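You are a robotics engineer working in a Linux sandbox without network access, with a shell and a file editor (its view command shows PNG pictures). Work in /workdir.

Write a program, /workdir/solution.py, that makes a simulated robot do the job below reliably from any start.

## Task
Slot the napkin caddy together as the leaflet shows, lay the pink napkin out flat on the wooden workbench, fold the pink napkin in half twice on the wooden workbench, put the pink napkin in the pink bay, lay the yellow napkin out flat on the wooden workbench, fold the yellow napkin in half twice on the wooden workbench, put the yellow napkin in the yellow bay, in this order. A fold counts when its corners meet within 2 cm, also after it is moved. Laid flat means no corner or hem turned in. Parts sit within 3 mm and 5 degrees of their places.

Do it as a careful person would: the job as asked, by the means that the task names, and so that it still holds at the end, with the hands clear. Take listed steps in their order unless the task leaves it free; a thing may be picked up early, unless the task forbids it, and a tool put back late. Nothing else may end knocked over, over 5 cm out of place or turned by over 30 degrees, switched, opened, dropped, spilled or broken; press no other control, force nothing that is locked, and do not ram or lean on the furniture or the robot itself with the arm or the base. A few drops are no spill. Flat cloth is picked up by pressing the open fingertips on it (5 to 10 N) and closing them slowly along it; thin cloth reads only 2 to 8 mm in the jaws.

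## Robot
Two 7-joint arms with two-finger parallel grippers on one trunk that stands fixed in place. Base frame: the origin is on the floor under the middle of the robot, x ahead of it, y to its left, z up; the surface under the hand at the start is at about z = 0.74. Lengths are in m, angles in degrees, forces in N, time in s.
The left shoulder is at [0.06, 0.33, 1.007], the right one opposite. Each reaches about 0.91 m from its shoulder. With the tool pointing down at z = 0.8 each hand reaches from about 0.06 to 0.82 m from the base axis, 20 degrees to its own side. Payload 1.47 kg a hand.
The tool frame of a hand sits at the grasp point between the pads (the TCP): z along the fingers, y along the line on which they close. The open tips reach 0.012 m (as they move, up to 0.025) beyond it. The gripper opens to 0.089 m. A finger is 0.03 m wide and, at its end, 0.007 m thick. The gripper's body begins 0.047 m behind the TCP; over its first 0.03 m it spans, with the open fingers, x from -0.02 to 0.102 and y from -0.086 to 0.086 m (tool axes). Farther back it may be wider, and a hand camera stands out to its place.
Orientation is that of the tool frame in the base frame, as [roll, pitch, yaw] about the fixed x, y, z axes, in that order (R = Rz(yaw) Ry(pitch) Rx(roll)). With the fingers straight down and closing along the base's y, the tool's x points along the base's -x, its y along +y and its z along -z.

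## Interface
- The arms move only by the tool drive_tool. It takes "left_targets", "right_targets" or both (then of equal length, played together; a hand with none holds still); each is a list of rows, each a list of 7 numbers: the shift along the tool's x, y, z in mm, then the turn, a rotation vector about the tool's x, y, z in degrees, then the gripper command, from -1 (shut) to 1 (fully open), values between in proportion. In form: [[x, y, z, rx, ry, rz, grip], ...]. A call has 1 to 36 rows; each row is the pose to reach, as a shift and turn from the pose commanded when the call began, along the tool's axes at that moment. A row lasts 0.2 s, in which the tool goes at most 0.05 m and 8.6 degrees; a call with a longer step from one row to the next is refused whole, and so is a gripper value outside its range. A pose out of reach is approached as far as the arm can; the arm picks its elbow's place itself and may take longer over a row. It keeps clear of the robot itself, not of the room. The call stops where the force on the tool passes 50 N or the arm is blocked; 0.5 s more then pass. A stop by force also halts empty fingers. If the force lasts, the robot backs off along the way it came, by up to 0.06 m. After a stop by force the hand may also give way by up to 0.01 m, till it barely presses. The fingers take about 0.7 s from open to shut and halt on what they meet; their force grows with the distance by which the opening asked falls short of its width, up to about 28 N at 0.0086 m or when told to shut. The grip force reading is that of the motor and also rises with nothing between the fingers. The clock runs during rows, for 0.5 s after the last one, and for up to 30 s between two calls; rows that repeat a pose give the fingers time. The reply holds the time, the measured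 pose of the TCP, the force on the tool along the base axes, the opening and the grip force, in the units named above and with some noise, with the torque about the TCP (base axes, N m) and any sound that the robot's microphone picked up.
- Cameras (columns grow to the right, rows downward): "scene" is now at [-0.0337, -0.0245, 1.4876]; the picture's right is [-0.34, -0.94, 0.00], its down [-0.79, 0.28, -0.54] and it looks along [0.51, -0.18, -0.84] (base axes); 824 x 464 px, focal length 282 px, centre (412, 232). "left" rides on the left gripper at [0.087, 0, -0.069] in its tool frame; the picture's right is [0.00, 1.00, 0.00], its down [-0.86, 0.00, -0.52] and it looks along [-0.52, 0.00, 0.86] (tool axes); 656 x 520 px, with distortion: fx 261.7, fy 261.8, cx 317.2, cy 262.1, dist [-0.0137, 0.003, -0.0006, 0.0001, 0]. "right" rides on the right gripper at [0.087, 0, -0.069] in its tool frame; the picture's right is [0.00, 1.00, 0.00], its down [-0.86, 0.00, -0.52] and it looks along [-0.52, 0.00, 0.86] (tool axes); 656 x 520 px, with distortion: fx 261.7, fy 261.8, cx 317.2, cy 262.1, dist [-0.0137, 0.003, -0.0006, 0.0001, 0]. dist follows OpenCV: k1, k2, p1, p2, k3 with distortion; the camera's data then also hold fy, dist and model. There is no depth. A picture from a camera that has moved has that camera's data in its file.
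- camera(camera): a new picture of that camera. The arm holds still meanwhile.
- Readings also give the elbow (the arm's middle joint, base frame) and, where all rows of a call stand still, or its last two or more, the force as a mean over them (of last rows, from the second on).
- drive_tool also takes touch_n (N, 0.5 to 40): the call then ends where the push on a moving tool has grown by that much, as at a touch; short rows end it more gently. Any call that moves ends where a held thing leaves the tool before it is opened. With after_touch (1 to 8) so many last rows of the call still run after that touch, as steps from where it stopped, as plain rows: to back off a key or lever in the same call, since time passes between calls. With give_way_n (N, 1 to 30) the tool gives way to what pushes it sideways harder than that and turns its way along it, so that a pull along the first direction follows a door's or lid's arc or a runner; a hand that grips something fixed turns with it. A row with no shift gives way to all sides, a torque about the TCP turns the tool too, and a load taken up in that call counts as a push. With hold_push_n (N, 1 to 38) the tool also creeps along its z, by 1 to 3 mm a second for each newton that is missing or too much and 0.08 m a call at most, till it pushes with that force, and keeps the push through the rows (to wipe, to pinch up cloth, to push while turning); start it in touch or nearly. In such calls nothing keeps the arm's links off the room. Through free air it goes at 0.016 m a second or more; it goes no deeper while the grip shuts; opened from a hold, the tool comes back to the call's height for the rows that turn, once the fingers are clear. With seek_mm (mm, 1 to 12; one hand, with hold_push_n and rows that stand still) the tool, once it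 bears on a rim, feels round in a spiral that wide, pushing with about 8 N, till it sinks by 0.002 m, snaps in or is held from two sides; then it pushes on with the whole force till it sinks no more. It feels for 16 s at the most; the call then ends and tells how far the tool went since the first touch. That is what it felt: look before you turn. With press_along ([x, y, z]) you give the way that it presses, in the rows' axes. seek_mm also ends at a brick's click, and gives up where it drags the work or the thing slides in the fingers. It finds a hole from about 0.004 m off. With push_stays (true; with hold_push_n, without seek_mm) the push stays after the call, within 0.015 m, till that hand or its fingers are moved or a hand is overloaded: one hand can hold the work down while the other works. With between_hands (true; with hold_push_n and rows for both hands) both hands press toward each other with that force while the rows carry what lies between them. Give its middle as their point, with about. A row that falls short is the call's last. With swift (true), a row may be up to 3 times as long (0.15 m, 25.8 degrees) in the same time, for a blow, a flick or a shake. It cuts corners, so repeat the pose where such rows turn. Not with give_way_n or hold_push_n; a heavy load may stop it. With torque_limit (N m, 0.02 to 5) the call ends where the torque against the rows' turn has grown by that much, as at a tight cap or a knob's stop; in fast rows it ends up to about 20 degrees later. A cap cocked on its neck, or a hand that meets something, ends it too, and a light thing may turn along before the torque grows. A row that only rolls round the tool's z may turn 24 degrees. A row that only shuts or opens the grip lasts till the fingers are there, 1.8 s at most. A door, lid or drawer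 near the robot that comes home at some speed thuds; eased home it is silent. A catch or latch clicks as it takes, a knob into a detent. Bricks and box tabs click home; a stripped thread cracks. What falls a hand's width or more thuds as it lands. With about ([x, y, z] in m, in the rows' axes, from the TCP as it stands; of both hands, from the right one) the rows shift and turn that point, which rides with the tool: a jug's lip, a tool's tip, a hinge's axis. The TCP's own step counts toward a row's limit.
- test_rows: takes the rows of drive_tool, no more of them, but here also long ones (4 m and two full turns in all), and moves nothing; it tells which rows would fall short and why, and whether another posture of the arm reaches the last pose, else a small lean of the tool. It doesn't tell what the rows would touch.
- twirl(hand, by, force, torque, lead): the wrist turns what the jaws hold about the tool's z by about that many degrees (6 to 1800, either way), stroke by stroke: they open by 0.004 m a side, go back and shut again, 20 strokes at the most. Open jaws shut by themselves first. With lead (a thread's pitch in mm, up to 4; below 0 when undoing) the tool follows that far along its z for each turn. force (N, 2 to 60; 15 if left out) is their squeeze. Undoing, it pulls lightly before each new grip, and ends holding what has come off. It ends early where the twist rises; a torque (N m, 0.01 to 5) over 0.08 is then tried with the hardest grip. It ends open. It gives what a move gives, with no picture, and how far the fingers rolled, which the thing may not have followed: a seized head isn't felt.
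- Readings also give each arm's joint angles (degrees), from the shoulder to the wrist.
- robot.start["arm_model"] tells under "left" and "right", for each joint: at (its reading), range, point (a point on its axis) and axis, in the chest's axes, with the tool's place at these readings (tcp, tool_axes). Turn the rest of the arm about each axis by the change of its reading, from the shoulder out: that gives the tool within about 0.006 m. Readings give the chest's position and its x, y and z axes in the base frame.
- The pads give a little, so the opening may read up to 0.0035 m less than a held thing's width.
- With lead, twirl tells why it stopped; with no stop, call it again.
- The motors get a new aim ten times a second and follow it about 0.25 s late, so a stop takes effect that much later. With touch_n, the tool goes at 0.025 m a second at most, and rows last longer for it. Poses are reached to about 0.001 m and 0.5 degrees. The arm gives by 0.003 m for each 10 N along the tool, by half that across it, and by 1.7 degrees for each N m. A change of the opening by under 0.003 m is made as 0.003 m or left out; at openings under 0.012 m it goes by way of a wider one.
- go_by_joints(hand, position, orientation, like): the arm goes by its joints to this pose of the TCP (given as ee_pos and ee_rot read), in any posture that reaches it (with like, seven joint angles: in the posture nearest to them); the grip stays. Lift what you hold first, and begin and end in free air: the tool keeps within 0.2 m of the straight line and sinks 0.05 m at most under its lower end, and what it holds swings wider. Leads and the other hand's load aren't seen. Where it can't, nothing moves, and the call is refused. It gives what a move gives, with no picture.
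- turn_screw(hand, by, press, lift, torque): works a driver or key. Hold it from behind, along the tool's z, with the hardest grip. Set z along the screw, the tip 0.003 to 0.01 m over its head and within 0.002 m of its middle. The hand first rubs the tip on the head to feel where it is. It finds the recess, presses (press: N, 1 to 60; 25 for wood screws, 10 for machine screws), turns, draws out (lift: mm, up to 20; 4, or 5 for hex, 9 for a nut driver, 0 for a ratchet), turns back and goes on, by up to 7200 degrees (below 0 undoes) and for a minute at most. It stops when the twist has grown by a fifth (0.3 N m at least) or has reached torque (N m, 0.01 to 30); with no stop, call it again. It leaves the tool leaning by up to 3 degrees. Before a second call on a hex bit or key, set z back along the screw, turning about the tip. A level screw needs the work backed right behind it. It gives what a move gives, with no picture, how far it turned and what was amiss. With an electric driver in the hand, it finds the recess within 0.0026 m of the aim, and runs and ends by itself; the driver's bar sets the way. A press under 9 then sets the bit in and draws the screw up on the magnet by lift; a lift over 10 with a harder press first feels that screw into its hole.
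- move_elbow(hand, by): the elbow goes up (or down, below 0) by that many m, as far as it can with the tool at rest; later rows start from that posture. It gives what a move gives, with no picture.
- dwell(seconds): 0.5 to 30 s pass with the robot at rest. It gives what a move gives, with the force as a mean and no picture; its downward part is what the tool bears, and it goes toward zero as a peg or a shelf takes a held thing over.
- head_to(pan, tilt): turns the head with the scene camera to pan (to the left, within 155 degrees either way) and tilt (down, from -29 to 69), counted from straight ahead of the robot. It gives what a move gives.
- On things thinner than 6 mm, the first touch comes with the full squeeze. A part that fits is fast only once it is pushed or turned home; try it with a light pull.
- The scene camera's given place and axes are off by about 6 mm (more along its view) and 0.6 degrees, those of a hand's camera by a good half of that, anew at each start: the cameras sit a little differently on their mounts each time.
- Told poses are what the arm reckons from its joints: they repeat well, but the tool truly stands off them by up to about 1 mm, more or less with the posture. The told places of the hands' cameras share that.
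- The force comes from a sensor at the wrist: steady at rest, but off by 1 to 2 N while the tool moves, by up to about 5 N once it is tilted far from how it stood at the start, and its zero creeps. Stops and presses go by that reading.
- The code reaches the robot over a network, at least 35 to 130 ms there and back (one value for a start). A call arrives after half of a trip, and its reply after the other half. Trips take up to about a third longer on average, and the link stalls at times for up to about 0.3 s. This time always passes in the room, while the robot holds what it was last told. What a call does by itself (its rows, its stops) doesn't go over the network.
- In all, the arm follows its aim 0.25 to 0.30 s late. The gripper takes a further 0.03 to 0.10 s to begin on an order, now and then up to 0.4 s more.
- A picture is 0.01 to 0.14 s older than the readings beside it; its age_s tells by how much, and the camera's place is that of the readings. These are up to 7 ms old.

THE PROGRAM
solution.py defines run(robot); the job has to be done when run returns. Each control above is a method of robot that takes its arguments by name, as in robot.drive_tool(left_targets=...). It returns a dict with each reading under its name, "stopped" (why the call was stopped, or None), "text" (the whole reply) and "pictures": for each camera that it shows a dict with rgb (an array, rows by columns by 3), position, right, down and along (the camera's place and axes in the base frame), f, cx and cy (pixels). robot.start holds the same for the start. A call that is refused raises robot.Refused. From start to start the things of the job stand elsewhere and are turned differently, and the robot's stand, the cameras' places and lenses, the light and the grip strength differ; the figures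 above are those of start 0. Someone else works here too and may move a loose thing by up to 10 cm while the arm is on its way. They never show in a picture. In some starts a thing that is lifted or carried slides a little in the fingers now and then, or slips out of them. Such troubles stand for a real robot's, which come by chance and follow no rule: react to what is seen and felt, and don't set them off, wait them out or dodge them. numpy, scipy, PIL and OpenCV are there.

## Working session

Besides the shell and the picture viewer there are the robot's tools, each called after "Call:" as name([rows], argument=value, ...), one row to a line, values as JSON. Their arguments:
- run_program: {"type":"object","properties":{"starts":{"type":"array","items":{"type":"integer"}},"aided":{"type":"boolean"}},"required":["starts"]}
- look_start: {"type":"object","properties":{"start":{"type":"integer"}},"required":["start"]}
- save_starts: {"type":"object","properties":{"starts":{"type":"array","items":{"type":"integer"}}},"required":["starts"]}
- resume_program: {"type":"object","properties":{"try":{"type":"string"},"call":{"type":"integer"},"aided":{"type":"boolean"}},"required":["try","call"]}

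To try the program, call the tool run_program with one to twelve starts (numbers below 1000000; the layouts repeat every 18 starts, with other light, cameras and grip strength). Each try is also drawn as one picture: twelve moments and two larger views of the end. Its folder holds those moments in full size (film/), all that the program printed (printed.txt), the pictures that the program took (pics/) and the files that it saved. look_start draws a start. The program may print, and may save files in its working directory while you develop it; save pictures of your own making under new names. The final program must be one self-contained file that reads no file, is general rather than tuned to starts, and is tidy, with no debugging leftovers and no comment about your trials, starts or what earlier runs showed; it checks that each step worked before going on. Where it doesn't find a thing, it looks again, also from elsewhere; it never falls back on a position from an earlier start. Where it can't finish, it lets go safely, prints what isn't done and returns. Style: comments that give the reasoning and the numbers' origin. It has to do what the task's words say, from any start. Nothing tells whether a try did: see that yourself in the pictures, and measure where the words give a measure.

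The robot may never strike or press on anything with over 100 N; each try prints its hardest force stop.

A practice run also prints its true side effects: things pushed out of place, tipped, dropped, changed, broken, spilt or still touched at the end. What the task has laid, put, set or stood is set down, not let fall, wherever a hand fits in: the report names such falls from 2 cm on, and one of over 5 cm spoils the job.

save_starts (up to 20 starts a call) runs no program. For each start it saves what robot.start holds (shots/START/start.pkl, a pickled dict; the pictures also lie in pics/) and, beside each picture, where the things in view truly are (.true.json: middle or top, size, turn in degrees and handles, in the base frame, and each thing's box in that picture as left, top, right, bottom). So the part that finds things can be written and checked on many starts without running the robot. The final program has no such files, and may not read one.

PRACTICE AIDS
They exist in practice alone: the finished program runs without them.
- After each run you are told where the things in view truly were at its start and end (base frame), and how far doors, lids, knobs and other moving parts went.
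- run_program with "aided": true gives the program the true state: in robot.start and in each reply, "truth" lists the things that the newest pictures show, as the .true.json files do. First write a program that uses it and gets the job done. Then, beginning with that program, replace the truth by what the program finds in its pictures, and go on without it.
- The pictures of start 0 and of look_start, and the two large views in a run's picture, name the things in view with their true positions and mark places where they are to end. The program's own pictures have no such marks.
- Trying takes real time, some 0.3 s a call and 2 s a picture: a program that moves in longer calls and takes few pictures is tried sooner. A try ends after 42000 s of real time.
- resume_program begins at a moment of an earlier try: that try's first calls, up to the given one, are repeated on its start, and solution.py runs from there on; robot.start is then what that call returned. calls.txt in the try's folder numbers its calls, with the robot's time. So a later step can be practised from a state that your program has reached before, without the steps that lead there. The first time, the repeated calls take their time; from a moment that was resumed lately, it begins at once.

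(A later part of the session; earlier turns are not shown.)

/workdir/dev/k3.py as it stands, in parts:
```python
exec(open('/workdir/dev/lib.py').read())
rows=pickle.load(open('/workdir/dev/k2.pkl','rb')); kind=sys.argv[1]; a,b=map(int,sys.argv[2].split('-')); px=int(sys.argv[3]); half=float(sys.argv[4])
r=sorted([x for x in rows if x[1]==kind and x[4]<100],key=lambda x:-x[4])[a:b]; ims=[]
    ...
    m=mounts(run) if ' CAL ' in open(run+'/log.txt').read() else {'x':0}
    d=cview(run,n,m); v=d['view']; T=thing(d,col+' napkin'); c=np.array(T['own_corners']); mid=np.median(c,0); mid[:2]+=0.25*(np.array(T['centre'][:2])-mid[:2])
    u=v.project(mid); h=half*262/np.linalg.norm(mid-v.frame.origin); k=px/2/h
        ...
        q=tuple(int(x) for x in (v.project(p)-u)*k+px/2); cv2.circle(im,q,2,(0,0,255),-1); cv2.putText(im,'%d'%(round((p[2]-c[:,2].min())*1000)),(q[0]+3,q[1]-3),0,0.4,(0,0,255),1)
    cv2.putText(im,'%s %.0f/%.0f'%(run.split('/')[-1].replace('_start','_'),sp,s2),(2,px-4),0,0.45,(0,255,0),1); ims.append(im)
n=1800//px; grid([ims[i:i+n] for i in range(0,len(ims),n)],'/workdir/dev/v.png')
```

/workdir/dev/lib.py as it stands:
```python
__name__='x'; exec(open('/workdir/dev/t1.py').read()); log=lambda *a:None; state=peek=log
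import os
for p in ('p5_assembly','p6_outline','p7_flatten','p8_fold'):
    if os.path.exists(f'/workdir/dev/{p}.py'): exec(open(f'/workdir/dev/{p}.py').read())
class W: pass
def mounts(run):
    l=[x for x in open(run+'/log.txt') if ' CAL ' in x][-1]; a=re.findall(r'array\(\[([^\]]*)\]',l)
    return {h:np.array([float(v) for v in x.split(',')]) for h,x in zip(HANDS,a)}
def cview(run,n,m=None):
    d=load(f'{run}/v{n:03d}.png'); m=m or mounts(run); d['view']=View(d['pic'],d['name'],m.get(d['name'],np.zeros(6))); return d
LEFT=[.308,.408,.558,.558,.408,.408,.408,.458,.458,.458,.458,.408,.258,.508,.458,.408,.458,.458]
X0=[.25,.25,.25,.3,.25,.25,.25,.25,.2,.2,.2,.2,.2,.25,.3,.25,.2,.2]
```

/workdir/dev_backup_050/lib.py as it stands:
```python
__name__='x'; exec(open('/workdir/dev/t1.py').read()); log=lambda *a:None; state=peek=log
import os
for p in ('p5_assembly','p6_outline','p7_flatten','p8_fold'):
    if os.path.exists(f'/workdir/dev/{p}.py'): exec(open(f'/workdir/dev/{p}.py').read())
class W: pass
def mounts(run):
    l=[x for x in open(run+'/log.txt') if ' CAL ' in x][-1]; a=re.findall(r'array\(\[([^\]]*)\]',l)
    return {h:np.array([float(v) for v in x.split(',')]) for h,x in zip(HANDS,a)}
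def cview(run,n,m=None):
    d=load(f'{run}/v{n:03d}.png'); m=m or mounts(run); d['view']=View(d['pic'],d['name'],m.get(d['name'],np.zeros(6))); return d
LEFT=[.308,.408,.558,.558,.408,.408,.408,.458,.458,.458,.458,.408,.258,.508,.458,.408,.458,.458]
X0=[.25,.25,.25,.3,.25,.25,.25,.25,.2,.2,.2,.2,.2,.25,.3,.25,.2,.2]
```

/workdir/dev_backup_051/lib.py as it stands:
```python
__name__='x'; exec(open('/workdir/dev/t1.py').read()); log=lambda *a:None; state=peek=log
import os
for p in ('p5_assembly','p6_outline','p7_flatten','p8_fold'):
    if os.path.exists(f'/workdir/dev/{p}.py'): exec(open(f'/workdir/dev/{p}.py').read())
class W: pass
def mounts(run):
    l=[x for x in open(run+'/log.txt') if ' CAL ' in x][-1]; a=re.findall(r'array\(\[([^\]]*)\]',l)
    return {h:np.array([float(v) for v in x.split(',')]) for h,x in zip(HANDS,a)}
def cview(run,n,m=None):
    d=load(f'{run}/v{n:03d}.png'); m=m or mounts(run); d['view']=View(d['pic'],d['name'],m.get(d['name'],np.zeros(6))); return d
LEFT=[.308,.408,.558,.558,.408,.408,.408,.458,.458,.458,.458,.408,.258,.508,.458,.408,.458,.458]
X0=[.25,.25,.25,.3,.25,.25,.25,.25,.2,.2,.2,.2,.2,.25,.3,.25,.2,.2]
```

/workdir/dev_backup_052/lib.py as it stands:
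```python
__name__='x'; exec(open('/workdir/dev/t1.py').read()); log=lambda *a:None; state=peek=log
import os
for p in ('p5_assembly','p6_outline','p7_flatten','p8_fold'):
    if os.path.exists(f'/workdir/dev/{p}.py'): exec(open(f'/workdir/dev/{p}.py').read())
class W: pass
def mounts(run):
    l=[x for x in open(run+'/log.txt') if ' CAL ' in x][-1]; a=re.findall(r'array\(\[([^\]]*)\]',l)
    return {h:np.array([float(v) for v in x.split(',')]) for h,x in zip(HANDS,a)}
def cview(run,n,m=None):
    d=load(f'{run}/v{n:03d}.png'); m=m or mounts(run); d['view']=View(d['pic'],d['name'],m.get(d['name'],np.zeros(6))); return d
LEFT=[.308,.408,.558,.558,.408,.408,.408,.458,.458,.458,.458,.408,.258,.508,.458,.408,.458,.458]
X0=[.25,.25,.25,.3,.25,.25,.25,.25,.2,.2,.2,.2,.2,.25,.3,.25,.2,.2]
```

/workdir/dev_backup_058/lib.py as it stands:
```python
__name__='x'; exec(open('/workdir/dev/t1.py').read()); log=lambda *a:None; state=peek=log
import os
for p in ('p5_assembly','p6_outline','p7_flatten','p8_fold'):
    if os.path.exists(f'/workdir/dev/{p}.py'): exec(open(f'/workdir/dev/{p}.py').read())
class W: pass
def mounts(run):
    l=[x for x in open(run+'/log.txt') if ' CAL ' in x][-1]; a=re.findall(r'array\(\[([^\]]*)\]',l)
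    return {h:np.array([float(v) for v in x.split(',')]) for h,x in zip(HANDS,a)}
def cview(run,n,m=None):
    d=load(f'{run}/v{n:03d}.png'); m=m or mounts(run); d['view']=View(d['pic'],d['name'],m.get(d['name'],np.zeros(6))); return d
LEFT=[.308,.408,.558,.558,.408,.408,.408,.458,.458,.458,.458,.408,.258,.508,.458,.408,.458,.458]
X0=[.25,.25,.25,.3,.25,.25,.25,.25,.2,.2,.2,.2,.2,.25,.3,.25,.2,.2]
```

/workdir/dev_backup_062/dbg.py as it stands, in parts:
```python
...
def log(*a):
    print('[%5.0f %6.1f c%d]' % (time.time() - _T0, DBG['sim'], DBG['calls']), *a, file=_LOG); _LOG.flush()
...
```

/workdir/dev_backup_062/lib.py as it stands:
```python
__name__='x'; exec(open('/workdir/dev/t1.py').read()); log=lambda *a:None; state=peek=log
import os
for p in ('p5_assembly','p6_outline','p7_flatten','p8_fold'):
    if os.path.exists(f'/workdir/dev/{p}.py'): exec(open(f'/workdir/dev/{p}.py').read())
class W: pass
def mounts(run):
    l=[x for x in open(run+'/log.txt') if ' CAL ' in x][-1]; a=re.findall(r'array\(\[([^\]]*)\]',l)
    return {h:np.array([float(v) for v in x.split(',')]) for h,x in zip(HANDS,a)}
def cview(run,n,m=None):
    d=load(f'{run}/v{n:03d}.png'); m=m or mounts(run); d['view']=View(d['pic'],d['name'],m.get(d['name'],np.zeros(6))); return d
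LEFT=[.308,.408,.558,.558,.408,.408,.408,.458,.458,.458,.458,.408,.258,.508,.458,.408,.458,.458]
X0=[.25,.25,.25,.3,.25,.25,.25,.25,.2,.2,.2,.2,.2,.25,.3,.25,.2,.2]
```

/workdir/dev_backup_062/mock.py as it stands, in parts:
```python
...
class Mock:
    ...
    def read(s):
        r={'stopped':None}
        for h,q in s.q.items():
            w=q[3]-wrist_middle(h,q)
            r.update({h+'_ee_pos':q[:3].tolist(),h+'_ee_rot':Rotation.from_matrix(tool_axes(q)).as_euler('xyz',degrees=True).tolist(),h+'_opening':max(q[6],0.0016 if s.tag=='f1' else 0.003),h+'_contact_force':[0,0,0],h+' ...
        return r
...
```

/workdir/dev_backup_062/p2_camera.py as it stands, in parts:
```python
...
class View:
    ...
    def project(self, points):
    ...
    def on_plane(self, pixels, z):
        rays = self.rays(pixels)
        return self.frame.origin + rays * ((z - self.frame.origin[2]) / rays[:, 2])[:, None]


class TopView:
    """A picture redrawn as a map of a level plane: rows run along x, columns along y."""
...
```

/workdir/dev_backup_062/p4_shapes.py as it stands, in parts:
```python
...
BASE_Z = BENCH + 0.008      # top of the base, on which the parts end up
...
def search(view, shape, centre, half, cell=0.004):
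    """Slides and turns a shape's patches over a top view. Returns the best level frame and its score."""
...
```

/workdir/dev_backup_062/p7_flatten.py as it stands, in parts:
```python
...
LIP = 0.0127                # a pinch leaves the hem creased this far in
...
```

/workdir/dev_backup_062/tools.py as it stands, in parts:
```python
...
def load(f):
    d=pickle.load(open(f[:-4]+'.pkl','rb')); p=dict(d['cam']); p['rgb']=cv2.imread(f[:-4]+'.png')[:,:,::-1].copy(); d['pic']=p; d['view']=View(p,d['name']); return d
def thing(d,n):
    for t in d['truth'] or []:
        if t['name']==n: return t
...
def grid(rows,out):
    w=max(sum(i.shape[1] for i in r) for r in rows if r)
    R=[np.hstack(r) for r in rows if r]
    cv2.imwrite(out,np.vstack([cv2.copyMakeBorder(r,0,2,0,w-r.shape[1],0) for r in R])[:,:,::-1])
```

View /workdir/dev/v.png

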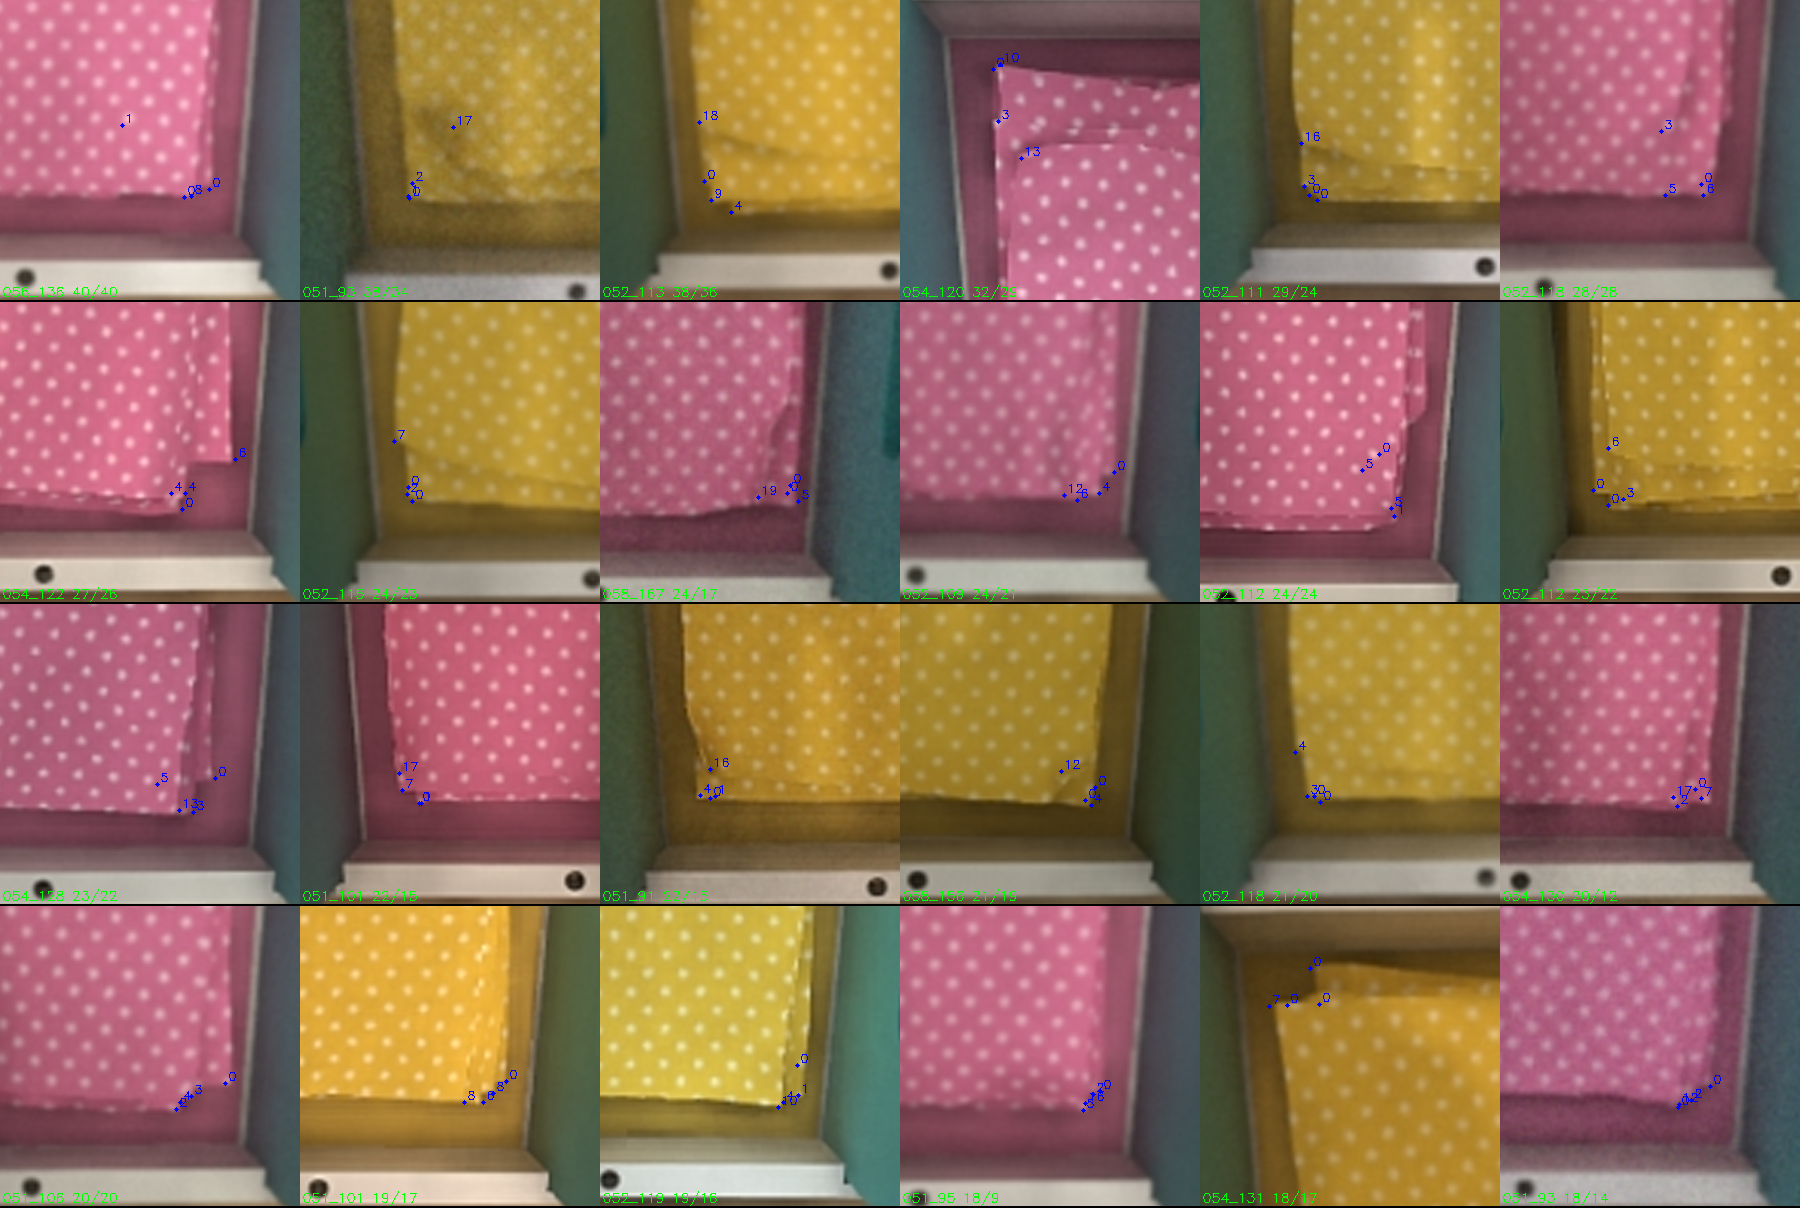

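```bash
cd /workdir; for s in 156 167; do echo == $s; grep -E 'STATE|TP |FACE|OVER|EDGE |SPOILT|NOTE|LIPS' runs/058_start$s/log.txt | python3 -c "
import sys,re,ast
import numpy as np
order=None;on=False
for l in sys.stdin:
    m=re.search(r'STATE (\S+) .*(\[\[.*\]\])',l)
    if m:
        c=np.array(ast.literal_eval(m[2]))
        if m[1]=='FLAT':
            far=np.argsort(-c[:,0]); o=sorted(far[:2],key=lambda i:-c[i,1])+sorted(far[2:],key=lambda i:-c[i,1]); order=[o[3],o[1],o[0],o[2]]; on=True; print('FLAT z',((c[order,2]-.741)*1000).round())
            continue
        if on:
            c=c[order]*1000; d=(c-c[0]).round().astype(int); print(l[:22],m[1],c[0].round(),d[1:].tolist())
        if m[1]=='INBAY': on=False
    elif on: print(l[:150].rstrip())
"; done; grep -n "passed its limit" runs/058_start*/log.txt | cut -c1-260
```

```text
== 156
FLAT z [14. 10.  9.  0.]
[ 2077  768.7 c462] ST seen [ 213. -180.  746.] [[-1, -4, 1], [-3, 251, 0], [-1, 252, -5]]
[ 2077  768.7 c462] NOTE shade1 [9, 7] True
[ 2078  768.7 c462] ST FOLD1 [ 213. -180.  746.] [[-1, -4, 1], [-3, 251, 0], [-1, 252, -5]]
[ 2121  780.5 c470] ST seen [266.  27. 746.] [[-1, -4, 1], [0, 251, -8], [3, 244, -18]]
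[ 2121  780.5 c470] EDGE [0.2402 0.2601] [0. 1.] over 0.021409047992353034
[ 2151  791.3 c475] FACE 0.0024
[ 2231  805.5 c482] ST seen [265.  28. 744.] [[-1, -3, 3], [6, 3, 2], [8, 8, 12]]
[ 2231  805.5 c482] NOTE shade 15 True
[ 2231  805.5 c482] ST FOLD2 [265.  28. 744.] [[-1, -3, 3], [6, 3, 2], [8, 8, 12]]
[ 2239  810.0 c485] ST LOW2 [265.  28. 744.] [[-1, -3, 3], [6, 3, 2], [8, 8, 12]]
[ 2315  827.6 c495] ST seen [266. 278. 742.] [[-2, 1, 3], [3, -5, 4], [8, -7, 14]]
[ 2315  827.6 c495] EDGE [0.3635 0.2604] [-0.  1.] over 0.020925173546730465
[ 2355  838.0 c500] FACE 0.0032
[ 2357  838.0 c501] TP face v57 left D -20,-1,10 BAC -3,1,-1 2,0,4 5,1,4 sp 9
[ 2419  843.5 c504] TP lifted v58 left D -19,-1,10 BAC -3,1,0 3,1,6 5,1,6 sp 10
[ 2541  854.8 c509] TP around v59 right D -58,1,7 BAC 0,0,-1 6,-1,4 6,-1,7 sp 10
[ 2565  856.5 c511] TP shut v60 right D -59,0,6 BAC 1,0,-1 6,-1,5 6,-1,8 sp 10
[ 2565  856.5 c511] OVER [0.0028, 0.0028]
[ 2599  858.9 c514] TP lgone v61 right D -49,25,9 BAC -3,-2,-4 -1,-16,3 -4,-21,6 sp 22
[ 2691  866.6 c518] TP upright v62 right D -57,2,9 BAC -3,-2,-4 5,-8,2 6,-17,6 sp 20
[ 2809  875.9 c522] TP turned v64 right D -53,0,6 BAC -5,-1,-3 3,-7,4 2,-17,11 sp 22
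[ 2869  880.8 c524] TP laid v65 right D -50,-3,3 BAC -9,-2,-1 -1,-6,7 -5,-13,13 sp 19
[ 2896  883.3 c526] TP up v66 right D -54,-58,117 BAC -7,-3,1 0,2,4 -6,4,4 sp 9
[ 2919  891.4 c530] ST INBAY [ 412. -478.  752.] [[6, -4, -2], [1, 3, -3], [7, 4, -3]]
FLAT z [ 0.  9. 10.  0.]
[ 4789 1389.0 c796] ST seen [ 225. -194.  741.] [[-1, 2, 1], [-10, 254, 0], [-5, 256, 0]]
[ 4790 1389.0 c796] NOTE shade1 [12, 7] False
[ 4790 1389.0 c796] SPOILT the first fold of the yellow napkin is uneven
[ 4795 1391.4 c798] ST seen [ 225. -194.  741.] [[-1, 2, 1], [-10, 254, 0], [-5, 256, 0]]
[ 5021 1438.5 c822] ST seen [ 436. -191.  756.] [[30, 3, -3], [16, 260, -4], [-191, 159, -15]]
[ 5207 1477.4 c841] ST seen [ 212. -172.  746.] [[6, 229, -5], [263, 228, -4], [241, 5, 9]]
[ 5237 1489.0 c848] LIPS yellow 90 [1, 14, 0, 5] [6, 7, 1, -3]
[ 5404 1533.1 c868] ST seen [ 452. -178.  752.] [[5, 239, 5], [-232, 241, 5], [-235, 6, -11]]
[ 5425 1544.5 c875] LIPS yellow 93 [16, 11, 16, 0] [9, 5, 1, 2]
[ 5654 1621.0 c920] ST seen [ 477. -164.  752.] [[-6, 248, 3], [-257, 242, -2], [-249, -4, -11]]
[ 5859 1694.8 c962] ST seen [ 476. -162.  752.] [[-7, 244, 2], [-255, 241, -2], [-245, -6, -11]]
[ 5878 1706.2 c969] LIPS yellow 97 [13, 11, 9, 0] [-14, 8, 3, 0]
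[ 6024 1748.8 c989] ST seen [ 222. -194.  741.] [[-4, 254, 0], [238, 264, 12], [239, 21, 13]]
[ 6043 1761.4 c996] LIPS yellow 100 [12, 13, 0, 0] [9, 8, 6, 0]
[ 6275 1848.3 c1043] S seen [ 220. -193.  741.] [[-1, 252, 0], [250, 261, 7], [250, 15, 11]]
[ 6298 1861.0 c1050] LIPS yellow 103 [7, 11, 0, 0] [6, 6, 5, -1]
[ 6469 1903.7 c1070] S seen [ 452. -183.  750.] [[0, 254, 2], [-239, 253, -6], [-235, 1, -9]]
[ 6488 1915.0 c1077] LIPS yellow 106 [11, 9, 3, 0] [9, 5, 1, 1]
[ 6743 1996.5 c1123] S seen [ 466. -181.  752.] [[-4, 253, 1], [-252, 250, -8], [-247, 0, -11]]
[ 6767 2007.7 c1130] LIPS yellow 109 [12, 11, 3, 0] [8, 7, -1, 1]
FLAT z [ 0. 11. 12.  3.]
[ 6863 2044.6 c1146] S seen [ 219. -182.  741.] [[-1, -4, 0], [-6, 250, 0], [-4, 252, 0]]
[ 6863 2044.6 c1146] NOTE shade1 [8, 8] True
[ 6864 2044.6 c1146] S FOLD1 [ 219. -182.  741.] [[-1, -4, 0], [-6, 250, 0], [-4, 252, 0]]
[ 6905 2057.3 c1153] S seen [268.  27. 741.] [[-1, -3, 0], [-3, 250, -1], [-2, 252, -2]]
[ 6905 2057.3 c1153] EDGE [0.2767 0.2602] [0. 1.] over 0.019155024806824933
[ 6935 2068.4 c1158] FACE 0.0024
[ 7014 2083.2 c1165] S seen [268.  28. 741.] [[-1, -4, 0], [2, -1, 6], [2, -2, 7]]
[ 7014 2083.2 c1165] NOTE shade 12 True
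[ 7014 2083.2 c1165] S FOLD2 [268.  28. 741.] [[-1, -4, 0], [2, -1, 6], [2, -2, 7]]
[ 7022 2087.7 c1168] S LOW2 [268.  28. 741.] [[-1, -4, 0], [2, -1, 6], [2, -2, 7]]
[ 7088 2105.2 c1178] S seen [268. 268. 728.] [[-4, 5, 3], [-2, 7, 16], [-2, 8, 19]]
[ 7088 2105.2 c1178] EDGE [0.3872 0.2598] [-0.  1.] over 0.020747647867696423
[ 7120 2115.8 c1183] FACE 0.0036
[ 7121 2115.8 c1184] TP face v117 left D -16,-1,23 BAC -11,2,-10 -8,2,-9 -2,3,-14 sp 15
[ 7172 2120.5 c1186] TP lifted v118 left D -16,-1,21 BAC -10,1,-9 -8,2,-8 -1,2,-10 sp 13
[ 7283 2131.7 c1191] TP around v119 right D -47,0,11 BAC -9,-1,-11 -8,-1,-7 -11,-2,1 sp 14
[ 7304 2133.4 c1193] TP shut v120 right D -46,1,10 BAC -10,-1,-10 -9,-2,-6 -12,-2,2 sp 14
[ 7304 2133.4 c1193] OVER [0.0032, 0.0032]
[ 7328 2135.7 c1196] TP lgone v121 right D -44,1,14 BAC -4,-19,-13 4,-24,-9 40,-33,-9 sp 52
[ 7396 2143.4 c1200] TP upright v122 right D -43,8,12 BAC -13,-10,-11 -10,-23,-6 -1,-36,-2 sp 36
[ 7442 2148.1 c1203] TP turned v124 right D -42,7,12 BAC -13,-10,-11 -10,-20,-7 -2,-36,-2 sp 36
[ 7496 2153.0 c1205] TP laid v125 right D -42,6,11 BAC -13,-13,-9 -10,-19,-4 -16,-17,2 sp 24
[ 7517 2155.5 c1207] TP up v126 right D -44,-41,112 BAC -13,-15,4 -12,-16,8 -15,-11,9 sp 21
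[ 7528 2160.7 c1211] S INBAY [ 493. -370.  761.] [[-10, 16, -8], [-9, 15, -12], [-13, 11, -12]]
== 167
FLAT z [ 7. 11. 13.  0.]
[ 2986  929.3 c518] ST seen [264. 114. 744.] [[-2, -2, 1], [11, 251, -3], [13, 251, -3]]
[ 2986  929.3 c518] NOTE shade1 [10, 9] True
[ 2987  929.3 c518] ST FOLD1 [264. 114. 744.] [[-2, -2, 1], [11, 251, -3], [13, 251, -3]]
[ 3028  939.3 c525] ST seen [296. 176. 744.] [[-2, -1, 1], [-1, 248, -13], [0, 248, -14]]
[ 3028  939.3 c525] EDGE [0.4453 0.4089] [0. 1.] over 0.022140484781577874
[ 3065  950.4 c530] FACE 0.0019
[ 3164  965.7 c537] ST seen [295. 177. 744.] [[-2, -2, 1], [5, 4, 8], [5, 6, 9]]
[ 3164  965.7 c537] NOTE shade 15 True
[ 3164  965.7 c537] ST FOLD2 [295. 177. 744.] [[-2, -2, 1], [5, 4, 8], [5, 6, 9]]
[ 3174  970.6 c540] ST LOW2 [295. 177. 744.] [[-2, -2, 1], [5, 4, 8], [5, 6, 9]]
[ 3262  989.3 c551] ST seen [296. 424. 737.] [[-3, 1, 1], [2, -5, 13], [4, -5, 15]]
[ 3262  989.3 c551] EDGE [0.3537 0.4099] [-0.  1.] over 0.016034552158930127
[ 3301 1000.2 c556] FACE 0.004
[ 3380 1020.0 c569] ST seen [297. 425. 738.] [[-3, 1, 0], [2, -3, 12], [6, -4, 12]]
[ 3380 1020.0 c569] EDGE [0.4424 0.4099] [0. 1.] over 0.018145598093979094
[ 3431 1034.1 c578] ST seen [299. 428. 735.] [[-3, 2, 1], [2, -2, 13], [6, -2, 14]]
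[ 3431 1034.1 c578] EDGE [0.4338 0.41  ] [0. 1.] over 0.02049837241682976
[ 3464 1044.7 c583] FACE 0.004
[ 3549 1065.2 c597] ST seen [298. 427. 736.] [[-5, 3, 0], [1, 0, 12], [5, 1, 12]]
[ 3549 1065.2 c597] EDGE [0.3544 0.41  ] [0. 1.] over 0.022429073283688192
[ 3588 1075.7 c602] FACE 0.004
[ 3610 1079.6 c605] SPOILT the pink napkin could not be gripped at the bench's edge
[ 3620 1084.1 c609] ST seen [302. 425. 741.] [[-9, 3, -2], [-3, -2, 12], [0, -1, 11]]
[ 3758 1109.0 c623] ST seen [389. 326. 741.] [[30, 2, 7], [38, -196, 2], [-72, -230, 3]]
[ 3967 1152.3 c642] ST seen [521. 351. 752.] [[-237, 29, -5], [-254, -222, 1], [-7, -240, -11]]
[ 3987 1163.3 c649] LIPS pink 71 [11, 0, 6, 12] [6, 0, 0, 6]
[ 4187 1211.1 c670] ST seen [263. 108. 741.] [[-2, 248, 0], [252, 239, 1], [238, -4, 10]]
[ 4207 1222.8 c677] LIPS pink 74 [1, 10, 0, 0] [2, 7, 2, 8]
[ 4394 1271.9 c697] ST seen [498. 103. 755.] [[3, 251, -2], [-234, 247, -3], [-233, -2, -14]]
[ 4421 1282.8 c704] LIPS pink 77 [12, 14, 11, 0] [7, 11, 7, 0]
[ 4722 1363.6 c749] ST seen [508.  99. 750.] [[5, 252, 0], [-243, 252, 0], [-246, 1, -9]]
[ 4747 1376.2 c756] LIPS pink 80 [9, 9, 9, 0] [7, 3, 2, 2]
FLAT z [0. 9. 9. 9.]
[ 4855 1414.2 c772] ST seen [259. 100. 741.] [[-2, -5, 4], [-1, 251, 1], [5, 253, 2]]
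[ 4855 1414.2 c772] NOTE shade1 [11, 11] True
[ 4855 1414.2 c772] ST FOLD1 [259. 100. 741.] [[-2, -5, 4], [-1, 251, 1], [5, 253, 2]]
[ 4891 1424.5 c779] ST seen [295. 178. 741.] [[-2, -5, 5], [-2, 249, -1], [4, 252, 0]]
[ 4891 1424.5 c779] EDGE [0.4002 0.4088] [-0.  1.] over 0.02155102169791355
[ 4927 1437.1 c784] FACE 0.0025
[ 5006 1452.9 c791] ST seen [295. 179. 741.] [[-2, -4, 4], [1, -2, 6], [6, 0, 6]]
[ 5007 1452.9 c791] NOTE shade 19 True
[ 5007 1452.9 c791] ST FOLD2 [295. 179. 741.] [[-2, -4, 4], [1, -2, 6], [6, 0, 6]]
[ 5014 1458.0 c794] ST LOW2 [295. 179. 741.] [[-2, -4, 4], [1, -2, 6], [6, 0, 6]]
[ 5104 1477.2 c804] ST seen [297. 418. 730.] [[-5, 9, 11], [-3, 6, 15], [0, 1, 15]]
[ 5104 1477.2 c804] EDGE [0.4307 0.4097] [0. 1.] over 0.016878578773841135
[ 5138 1488.2 c809] FACE 0.004
[ 5199 1508.9 c822] ST seen [299. 417. 729.] [[-5, 12, 8], [-3, 10, 16], [1, 7, 16]]
[ 5199 1508.9 c822] EDGE [0.4461 0.4097] [0. 1.] over 0.020563988097404444
[ 5234 1519.5 c827] FACE 0.004
[ 5302 1541.3 c841] ST seen [301. 413. 729.] [[-5, 14, 7], [-4, 13, 15], [1, 12, 15]]
[ 5302 1541.3 c841] EDGE [0.3837 0.41  ] [0.0048 1.    ] over 0.020078173965342283
[ 5345 1555.5 c850] ST seen [301. 416. 726.] [[-4, 15, 4], [-3, 16, 11], [2, 15, 12]]
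[ 5345 1555.5 c850] EDGE [0.3115 0.4101] [-0.  1.] over 0.02459546323465845
[ 5372 1566.0 c855] FACE 0.0037
[ 5375 1566.0 c856] TP face v91 left D -11,-1,26 BAC -2,1,-26 -1,2,-23 3,2,-20 sp 26
[ 5424 1571.0 c858] TP lifted v92 left D -11,0,25 BAC -3,0,-23 -1,1,-20 3,2,-18 sp 23
[ 5519 1582.4 c863] TP around v93 right D -43,1,16 BAC -23,0,-3 -20,-1,-1 -18,-2,4 sp 23
[ 5538 1584.2 c865] TP shut v94 right D -42,0,15 BAC -23,0,-2 -21,-1,-1 -19,-2,5 sp 23
[ 5538 1584.2 c865] OVER [0.0031, 0.0031]
[ 5560 1586.8 c868] TP lgone v95 right D -41,-24,20 BAC 21,-9,-11 33,-1,-13 43,-4,-5 sp 44
[ 5617 1594.6 c872] TP upright v96 right D -54,2,17 BAC 1,-28,-3 18,-36,0 17,-37,6 sp 41
[ 5711 1604.3 c876] TP turned v98 right D -49,9,13 BAC -8,-34,4 6,-42,6 5,-43,12 sp 45
[ 5754 1609.4 c878] TP laid v99 right D -46,7,9 BAC -21,-17,9 -16,-24,13 -17,-21,18 sp 32
[ 5772 1612.2 c880] TP up v100 right D -48,-43,105 BAC -17,-8,12 -14,-7,18 -15,-4,19 sp 24
[ 5780 1617.9 c884] ST INBAY [ 444. -348.  768.] [[17, -4, -14], [14, -2, -19], [15, 1, -19]]
FLAT z [ 2.  8. 10.  0.]
[ 7759 2222.2 c1186] S seen [263. 102. 743.] [[0, -2, 1], [4, 253, 0], [5, 254, -2]]
[ 7759 2222.2 c1186] NOTE shade1 [10, 9] True
[ 7759 2222.2 c1186] S FOLD1 [263. 102. 743.] [[0, -2, 1], [4, 253, 0], [5, 254, -2]]
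[ 7800 2232.7 c1193] S seen [294. 179. 743.] [[0, -2, 1], [-1, 249, -12], [1, 248, -16]]
[ 7800 2232.7 c1193] EDGE [0.4448 0.4092] [-0.  1.] over 0.023907638641970527
[ 7833 2243.5 c1198] FACE 0.0019
[ 7937 2259.0 c1205] S seen [294. 179. 743.] [[0, -2, 1], [6, 1, 2], [8, 1, 7]]
[ 7937 2259.0 c1205] NOTE shade 21 True
[ 7937 2259.0 c1205] S FOLD2 [294. 179. 743.] [[0, -2, 1], [6, 1, 2], [8, 1, 7]]
[ 7948 2263.8 c1208] S LOW2 [294. 179. 743.] [[0, -2, 1], [6, 1, 2], [8, 1, 7]]
[ 8058 2281.9 c1218] S seen [297. 425. 738.] [[-2, 1, 1], [1, -4, 6], [1, -6, 11]]
[ 8058 2281.9 c1218] EDGE [0.3748 0.4102] [-0.  1.] over 0.01652983956496277
[ 8108 2292.6 c1223] FACE 0.0031
[ 8111 2292.6 c1224] TP face v130 left D -16,-1,11 BAC -2,1,-1 1,1,4 1,2,5 sp 7
[ 8179 2297.4 c1226] TP lifted v131 left D -16,0,10 BAC -2,0,1 1,1,6 1,1,7 sp 7
[ 8311 2309.2 c1231] TP around v132 right D -57,1,12 BAC 1,-1,-2 6,-1,1 6,-1,3 sp 7
[ 8333 2311.0 c1233] TP shut v133 right D -56,1,11 BAC 1,-1,-2 6,-1,1 6,-1,3 sp 7
[ 8333 2311.0 c1233] OVER [0.0028, 0.0031]
[ 8356 2313.2 c1236] TP lgone v134 right D -3,35,9 BAC -9,1,-1 -43,-23,4 -45,-28,7 sp 54
[ 8442 2320.9 c1240] TP upright v135 right D -42,30,9 BAC -10,-13,-1 -6,-25,1 -6,-31,4 sp 32
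[ 8502 2324.8 c1243] TP turned v137 right D -50,16,10 BAC -2,-6,-1 4,-14,1 2,-22,4 sp 22
[ 8571 2330.6 c1245] TP laid v138 right D -53,5,8 BAC -1,-8,0 7,-11,2 2,-15,6 sp 17
[ 8596 2333.2 c1247] TP up v139 right D -55,-51,115 BAC 0,-2,1 7,-3,1 2,-3,5 sp 8
[ 8612 2339.6 c1251] S INBAY [ 495. -229.  755.] [[0, 2, -2], [7, 2, -2], [2, 1, -6]]
runs/058_start156/log.txt:1036:[ 4889 1413.0 c809]    {'hold_push_n': 12.8} l[0.2581, 0.0436, 0.7663][180.0, 0.0, 89.3] F[-0.2, 0.6, 4.5] o0.0176 j7=148 r[0.2682, -0.1754, 0.7663][-179.8, -0.1, -92.2] F[-0.5, -0.9, 4.0] o0.0188 j7=126 stopped in row 6 (right h
```

```bash
cd /workdir; cat > dev/k4.py <<'EOF'
import re,glob,sys,ast
import numpy as np
for f in sorted(sum((glob.glob(a+'/log.txt') for a in sys.argv[1:]),[])):
    order=None; out=''; st=None
    for l in open(f):
        m=re.search(r'STATE (\S+) .*(\[\[.*\]\])',l)
        if m:
            c=np.array(ast.literal_eval(m[2]))
            if m[1]=='FLAT':
                far=np.argsort(-c[:,0]); o=sorted(far[:2],key=lambda i:-c[i,1])+sorted(far[2:],key=lambda i:-c[i,1]); order=[o[3],o[1],o[0],o[2]]
                if 'F2' in out: print(out)
                out=f[5:8]+' '+f[14:17]; st=None; continue
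            if order is None: continue
            c=c[order]*1000; sp=max(np.linalg.norm(a-b) for a in c for b in c); last=c
            if m[1]=='FOLD2': out+=' F2 %.0f'%sp; st=1
            if m[1]=='INBAY': out+=' BAY %.0f'%sp; st=None
        m=re.search(r'\] LIP \[(.*?)\]',l)
        if m: out+=' L'+'/'.join('%.1f'%(1000*float(x)) for x in m[1].split(','))
        m=re.search(r'\] OVER \[(.*?)\]',l)
        if m: out+=' O'+'/'.join('%.1f'%(1000*float(x)) for x in m[1].split(','))
        m=re.search(r'\] FACE (\S+)',l)
        if m: out+=(' z%s'%(last[:,2]-741).round().astype(int).tolist() if st else '').replace(', ',',')+' f%.1f'%(1000*float(m[1]))
    if 'F2' in out: print(out)
EOF
python3 dev/k4.py 'runs/056*' 'runs/057*' 'runs/058*'; sed -n 1025,1045p runs/058_start156/log.txt | cut -c1-420
```

```text
056 132 L1.4/1.4 f2.5 F2 14 z[-3,7,6,10] f3.2 O3.2/3.2 BAY 13
056 132 L1.4/1.4 f2.2 F2 16 z[-6,-4,1,2] f3.2 O3.2/3.2 BAY 9
056 133 L1.5/1.5 f2.5 F2 26 z[-10,-2,5,18] f3.5 O3.2/3.2 BAY 12
056 133 L1.5/1.5 f2.5 F2 16 z[-14,-5,4,11] f3.2 O3.2/3.2 BAY 14
056 134 L1.6/1.6 f2.4 F2 17 z[-13,-9,3,3] f3.6 O3.2/3.2 BAY 17
056 134 L1.6/1.6 f2.4 F2 14 z[-9,-7,2,3] f3.2 O2.8/3.2 BAY 15
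056 136 L1.6/0.0 L1.6/1.6 f1.9 F2 35 z[-3,2,16,17] f3.6 O3.2/3.2 BAY 40
056 136 L1.6/1.6 f2.4 F2 17 z[-6,2,4,9] f3.2 O3.2/3.2 BAY 13
056 138 L1.7/1.7 f2.0 F2 17 z[-11,-10,1,4] f3.2 O2.9/3.2 BAY 13
056 139 L1.6/1.6 f2.0 F2 16 z[-5,-2,2,9] f3.2 O3.2/3.2 BAY 9
056 139 L1.6/1.6 f2.0 F2 21 z[-3,5,7,4] f3.2 O3.2/3.2 BAY 17
056 140 L1.6/1.6 f2.4 F2 18 z[-4,1,5,14] f3.2 O2.7/3.2 BAY 10
056 140 L1.6/1.6 f2.4 F2 18 z[3,3,5,8] f3.2 O2.7/3.2 BAY 10
056 143 L1.6/1.6 f2.0 F2 12 z[-7,1,7,7] f3.6 O3.2/3.2 BAY 13
057 145 L1.5/1.5 f2.5 F2 18
057 146 L1.5/1.5 f2.5 F2 27
057 146 L1.5/1.5 f1.9 F2 8
057 147 L1.5/1.5 f2.4 F2 11
057 147 L1.5/1.5 f2.4 F2 15
057 149 L1.6/1.6 f2.4 F2 16
057 150 L1.7/1.7 f2.4 F2 20
057 151 L1.6/1.6 f2.3 F2 24
057 151 L1.6/1.6 f2.3 F2 12
057 151 L1.6/1.6 f2.3 F2 15
057 152 L1.6/1.6 f2.3 F2 21
057 152 L1.6/1.6 f2.0 F2 14
057 153 L1.6/1.6 f2.3 F2 13
057 153 L1.6/1.6 f2.3 F2 10
057 153 L1.6/1.6 f2.3 F2 14
057 154 L1.5/1.5 f2.4 F2 11
057 154 L1.5/1.5 f2.4 F2 17
057 154 L1.5/1.5 f2.4 F2 10
057 155 L1.6/1.6 f2.4 F2 17
058 156 L1.6/1.6 f2.4 F2 17 z[1,4,5,15] f3.2 O2.8/2.8 BAY 9
058 156 L1.6/1.6 f2.4 F2 8 z[-13,-10,3,6] f3.6 O3.2/3.2 BAY 21
058 157 L1.6/1.6 f2.4 F2 13 z[-11,-4,2,3] f3.5 O3.2/3.2 BAY 17
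058 157 L1.6/1.6 f2.4 F2 20 z[-9,-2,7,14] f3.5 O3.2/3.2 BAY 13
058 158 L1.6/1.6 f1.9 F2 7 z[-1,2,8,10] f3.2 O2.9/3.2 BAY 10
058 158 L1.6/1.6 f2.4 F2 17 z[-2,-2,3,5] f3.2 O3.2/3.2 BAY 10
058 159 L1.6/1.6 f2.1 F2 10 z[-2,-2,2,3] f3.2 O2.8/3.2 BAY 12
058 159 L1.6/1.6 f2.3 F2 25 z[-6,-5,11,13] f3.2 O2.8/3.2 BAY 12
058 160 L1.5/1.5 f2.5 F2 9 z[-3,-1,2,3] f3.7 O3.1/3.1 BAY 8
058 160 L1.5/1.5 f2.5 F2 13 z[-3,-1,6,12] f3.1 O2.8/3.1 BAY 8
058 162 L1.5/1.5 f2.5 F2 9 z[-9,0,1,2] f3.6 O3.2/3.2 BAY 11
058 162 L1.5/1.5 f2.5 F2 10 z[-4,-4,1,2] f3.6 O3.2/3.2 BAY 9
058 165 L1.5/1.5 f2.3 F2 19 z[-3,-2,1,10] f3.0 O3.0/3.0 BAY 14
058 165 L1.5/1.5 f1.9 F2 20 z[-10,-7,1,15] f3.0 O3.0/3.0 BAY 10
058 167 L1.5/1.5 f1.9 F2 13 z[-4,-3,9,11] f4.0 z[-6,-5,7,8] f4.0 z[-5,-5,7,7] f4.0
058 167 L1.5/1.5 f2.5 F2 9 z[-11,0,4,4] f4.0 z[-12,-4,4,4] f4.0 z[-15,-11,-4,-3] f3.7 O3.1/3.1 BAY 24
058 167 L1.5/1.5 f1.9 F2 11 z[-3,-2,3,8] f3.1 O2.8/3.1 BAY 8
[ 4799 1393.8 c799]    {'hand': 'left', 'position': [0.24416227496657883, 0.04569149777498171, 0.93], 'orientation': [178.00000000000003, 0.0, 89.7708054359606], 'like': [np.float64(57.06664685052622), 20, 0, 100, 0, 70, np.float64(146.8374522864868)]} l[0.2445, 0.0458, 0.9298][177.9, 0.0, 90.0] F[-0.2, 0.0, 0.6] o0.0884 j7=137 
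[ 4811 1399.4 c800]    {'hand': 'right', 'position': [0.2530665756563436, -0.17709206711633774, 0.93], 'orientation': [-178.0, 0.0, -92.18357764849222], 'like': [np.float64(38.3790789252728), 20, 0, 100, 0, 70, np.float64(130.56265657376505)]} r[0.2532, -0.1771, 0.9299][-177.9, 0.1, -92.0] F[0.5, -1.1, 1.3] o0.0448 j7=130 
[ 4814 1401.2 c801]     l[0.2444, 0.0457, 0.8005][177.8, 0.1, 89.8] F[-0.2, -0.6, 0.3] o0.0296 j7=144 r[0.2526, -0.1773, 0.7997][-178.0, 0.1, -92.0] F[0.3, -0.8, 1.3] o0.0300 j7=130 
[ 4820 1402.3 c802]     l[0.2447, 0.0457, 0.7678][177.9, 0.1, 89.8] F[-0.3, -0.2, 0.9] o0.0296 j7=152 r[0.2528, -0.1768, 0.7678][-178.0, 0.1, -91.9] F[0.1, -0.9, 2.0] o0.0300 j7=131 
[ 4847 1405.3 c803]    {'hold_push_n': 10.8} l[0.2598, 0.0441, 0.7662][178.2, 0.2, 89.8] F[-2.0, 0.3, 8.7] o0.0000 j7=152 r[0.2687, -0.1774, 0.7664][-178.0, 0.2, -92.3] F[-0.4, -0.5, 5.9] o0.0000 j7=129 
[ 4858 1406.3 c804]     l[0.2593, 0.0458, 0.7821][179.9, 0.1, 89.9] F[-0.3, -0.4, 0.1] o0.0000 j7=144 r[0.268, -0.1774, 0.783][-179.9, -0.1, -92.3] F[-0.4, -1.0, 1.1] o0.0000 j7=127 
[ 4861 1407.1 c805]     l[0.2595, 0.0434, 0.7852][179.9, 0.2, 89.8] F[0.0, -0.4, 0.1] o0.0000 j7=144 r[0.2691, -0.1776, 0.7848][179.7, 0.5, -92.3] F[-0.1, -0.7, 1.5] o0.0000 j7=126 
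[ 4861 1407.1 c805] PINCH 2 [0.0, 0.0]
[ 4867 1408.5 c806]     l[0.2593, 0.0435, 0.9298][179.8, 0.2, 89.9] F[0.2, -0.4, -0.1] o0.0000 j7=134 r[0.2685, -0.1783, 0.9292][179.9, 0.3, -92.3] F[0.1, -0.4, 1.0] o0.0000 j7=126 
[ 4870 1410.3 c807]     l[0.2515, 0.0458, 0.8][-179.9, 0.0, 89.3] F[0.0, -0.6, 0.3] o0.0416 j7=140 r[0.2599, -0.1772, 0.8004][179.9, -0.2, -92.3] F[-0.4, -0.9, 1.3] o0.0420 j7=127 
[ 4873 1411.3 c808]     l[0.2515, 0.0451, 0.767][180.0, 0.0, 89.3] F[0.0, -0.3, 0.3] o0.0416 j7=148 r[0.26, -0.1775, 0.7662][179.9, -0.2, -92.3] F[-0.2, -0.9, 1.0] o0.0420 j7=127 
[ 4889 1413.0 c809]    {'hold_push_n': 12.8} l[0.2581, 0.0436, 0.7663][180.0, 0.0, 89.3] F[-0.2, 0.6, 4.5] o0.0176 j7=148 r[0.2682, -0.1754, 0.7663][-179.8, -0.1, -92.2] F[-0.5, -0.9, 4.0] o0.0188 j7=126 stopped in row 6 (right hand): the force on the tool passed its limit at 50 N (the readings are from after the stop); the commanded pose is now the measured one
[ 4901 1414.0 c810]     l[0.2575, 0.0444, 0.7835][180.0, 0.0, 89.2] F[0.2, -0.4, -0.1] o0.0020 j7=143 r[0.268, -0.1762, 0.7839][179.7, 0.0, -92.2] F[-0.3, -0.8, 1.2] o0.0024 j7=125 
[ 4901 1414.0 c810] PINCH 0 [0.002, 0.0024]
[ 4926 1416.2 c811]     l[0.2991, 0.0519, 1.0504][-180.0, -0.1, 90.2] F[0.1, -0.6, 0.3] o0.0020 j7=129 r[0.2981, -0.1644, 1.0492][-179.9, 0.1, -90.3] F[-0.1, -0.9, 1.2] o0.0024 j7=123 
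[ 4938 1417.6 c812]    {'touch_n': 2} l[0.2996, 0.0593, 1.0501][-180.0, -0.1, 90.3] F[0.2, -1.7, 0.2] o0.0020 j7=128 r[0.2988, -0.1719, 1.0492][-179.9, 0.2, -90.2] F[0.3, 0.6, 1.3] o0.0024 j7=122 stopped in row 4 (right hand): the force on the tool changed by as much as was asked; the commanded pose now lies on the row's line, as far along as the tool got
[ 4938 1417.6 c812] WIDTH 0.22619999999999998 [0.002, 0.0024]
[ 4991 1423.6 c813]     l[0.4382, 0.0533, 0.7896][180.0, 0.0, 89.8] F[0.1, -0.4, 0.3] o0.0020 j7=139 r[0.4378, -0.1704, 0.7907][179.8, -0.2, -89.8] F[0.1, -0.9, 1.2] o0.0024 j7=114 
[ 4997 1424.8 c814]     l[0.4382, 0.0533, 0.7896][180.0, 0.0, 89.8] F[0.11, -0.33, 0.24] o0.0448 j7=139 r[0.4378, -0.1705, 0.7907][179.8, -0.2, -89.8] F[0.09, -0.82, 1.28] o0.0448 j7=114 
[ 5000 1426.8 c815]     l[0.4388, 0.054, 0.88][-179.9, 0.0, 89.8] F[-0.1, -0.5, 0.4] o0.0448 j7=130 r[0.4386, -0.1714, 0.8791][-180.0, -0.1, -89.8] F[0.2, -0.8, 1.4] o0.0448 j7=112 
[ 5001 1427.8 c816]     r[0.4385, -0.1719, 0.9291][-180.0, -0.1, -89.8] F[0.2, -1.1, 1.2] o0.0448 j7=111 
```

```bash
cd /workdir; cat > dev/k5.py <<'EOF'
exec(open('/workdir/dev/lib.py').read())
rows=pickle.load(open('/workdir/dev/k2.pkl','rb'))
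r=sorted([x for x in rows if x[1]=='INBAY' and x[4]<100 and x[0][-12:-9] in('056','058')],key=lambda x:-x[4]); ims=[]; px=225
for run,_,n,col,sp,s2 in r:
    d=cview(run,n); v=d['view']; T=thing(d,col+' napkin'); c=np.array(T['own_corners']); mid=np.median(c,0); mid[:2]+=0.3*(np.array(T['centre'][:2])-mid[:2])
    top=TopView(v,mid,0.04,BASE_Z+0.007)
    light = ndimage.gaussian_filter(np.log(top.rgb.sum(2) + 1.0), 0.5)
    und = ndimage.grey_opening(light, footprint=cv2.getStructuringElement(cv2.MORPH_ELLIPSE, (7, 7)))
    g=np.clip((und-np.median(und))*500+170,0,255).astype(np.uint8)
    im=cv2.resize(np.dstack([g]*3),(px,px),interpolation=cv2.INTER_CUBIC)
    for p in c:
        q=v.on_plane(v.project(p)[None],top.z)[0]; q=((q[:2]-top.corner)*1000+0.5)*px/80; q=(int(q[1]),int(q[0])); cv2.circle(im,q,2,(0,0,255),-1); cv2.putText(im,'%d'%(round((p[2]-c[:,2].min())*1000)),(q[0]+3,q[1]-3),0,0.4,(0,0,255),1)
    cv2.putText(im,'%s %.0f/%.0f'%(run.split('/')[-1].replace('_start','_'),sp,s2),(2,px-4),0,0.45,(0,255,0),1); ims.append(im)
n=1800//px; grid([ims[i:i+n] for i in range(0,len(ims),n)],'/workdir/dev/v.png')
EOF
python3 dev/k5.py
```

```text
(no output)
```

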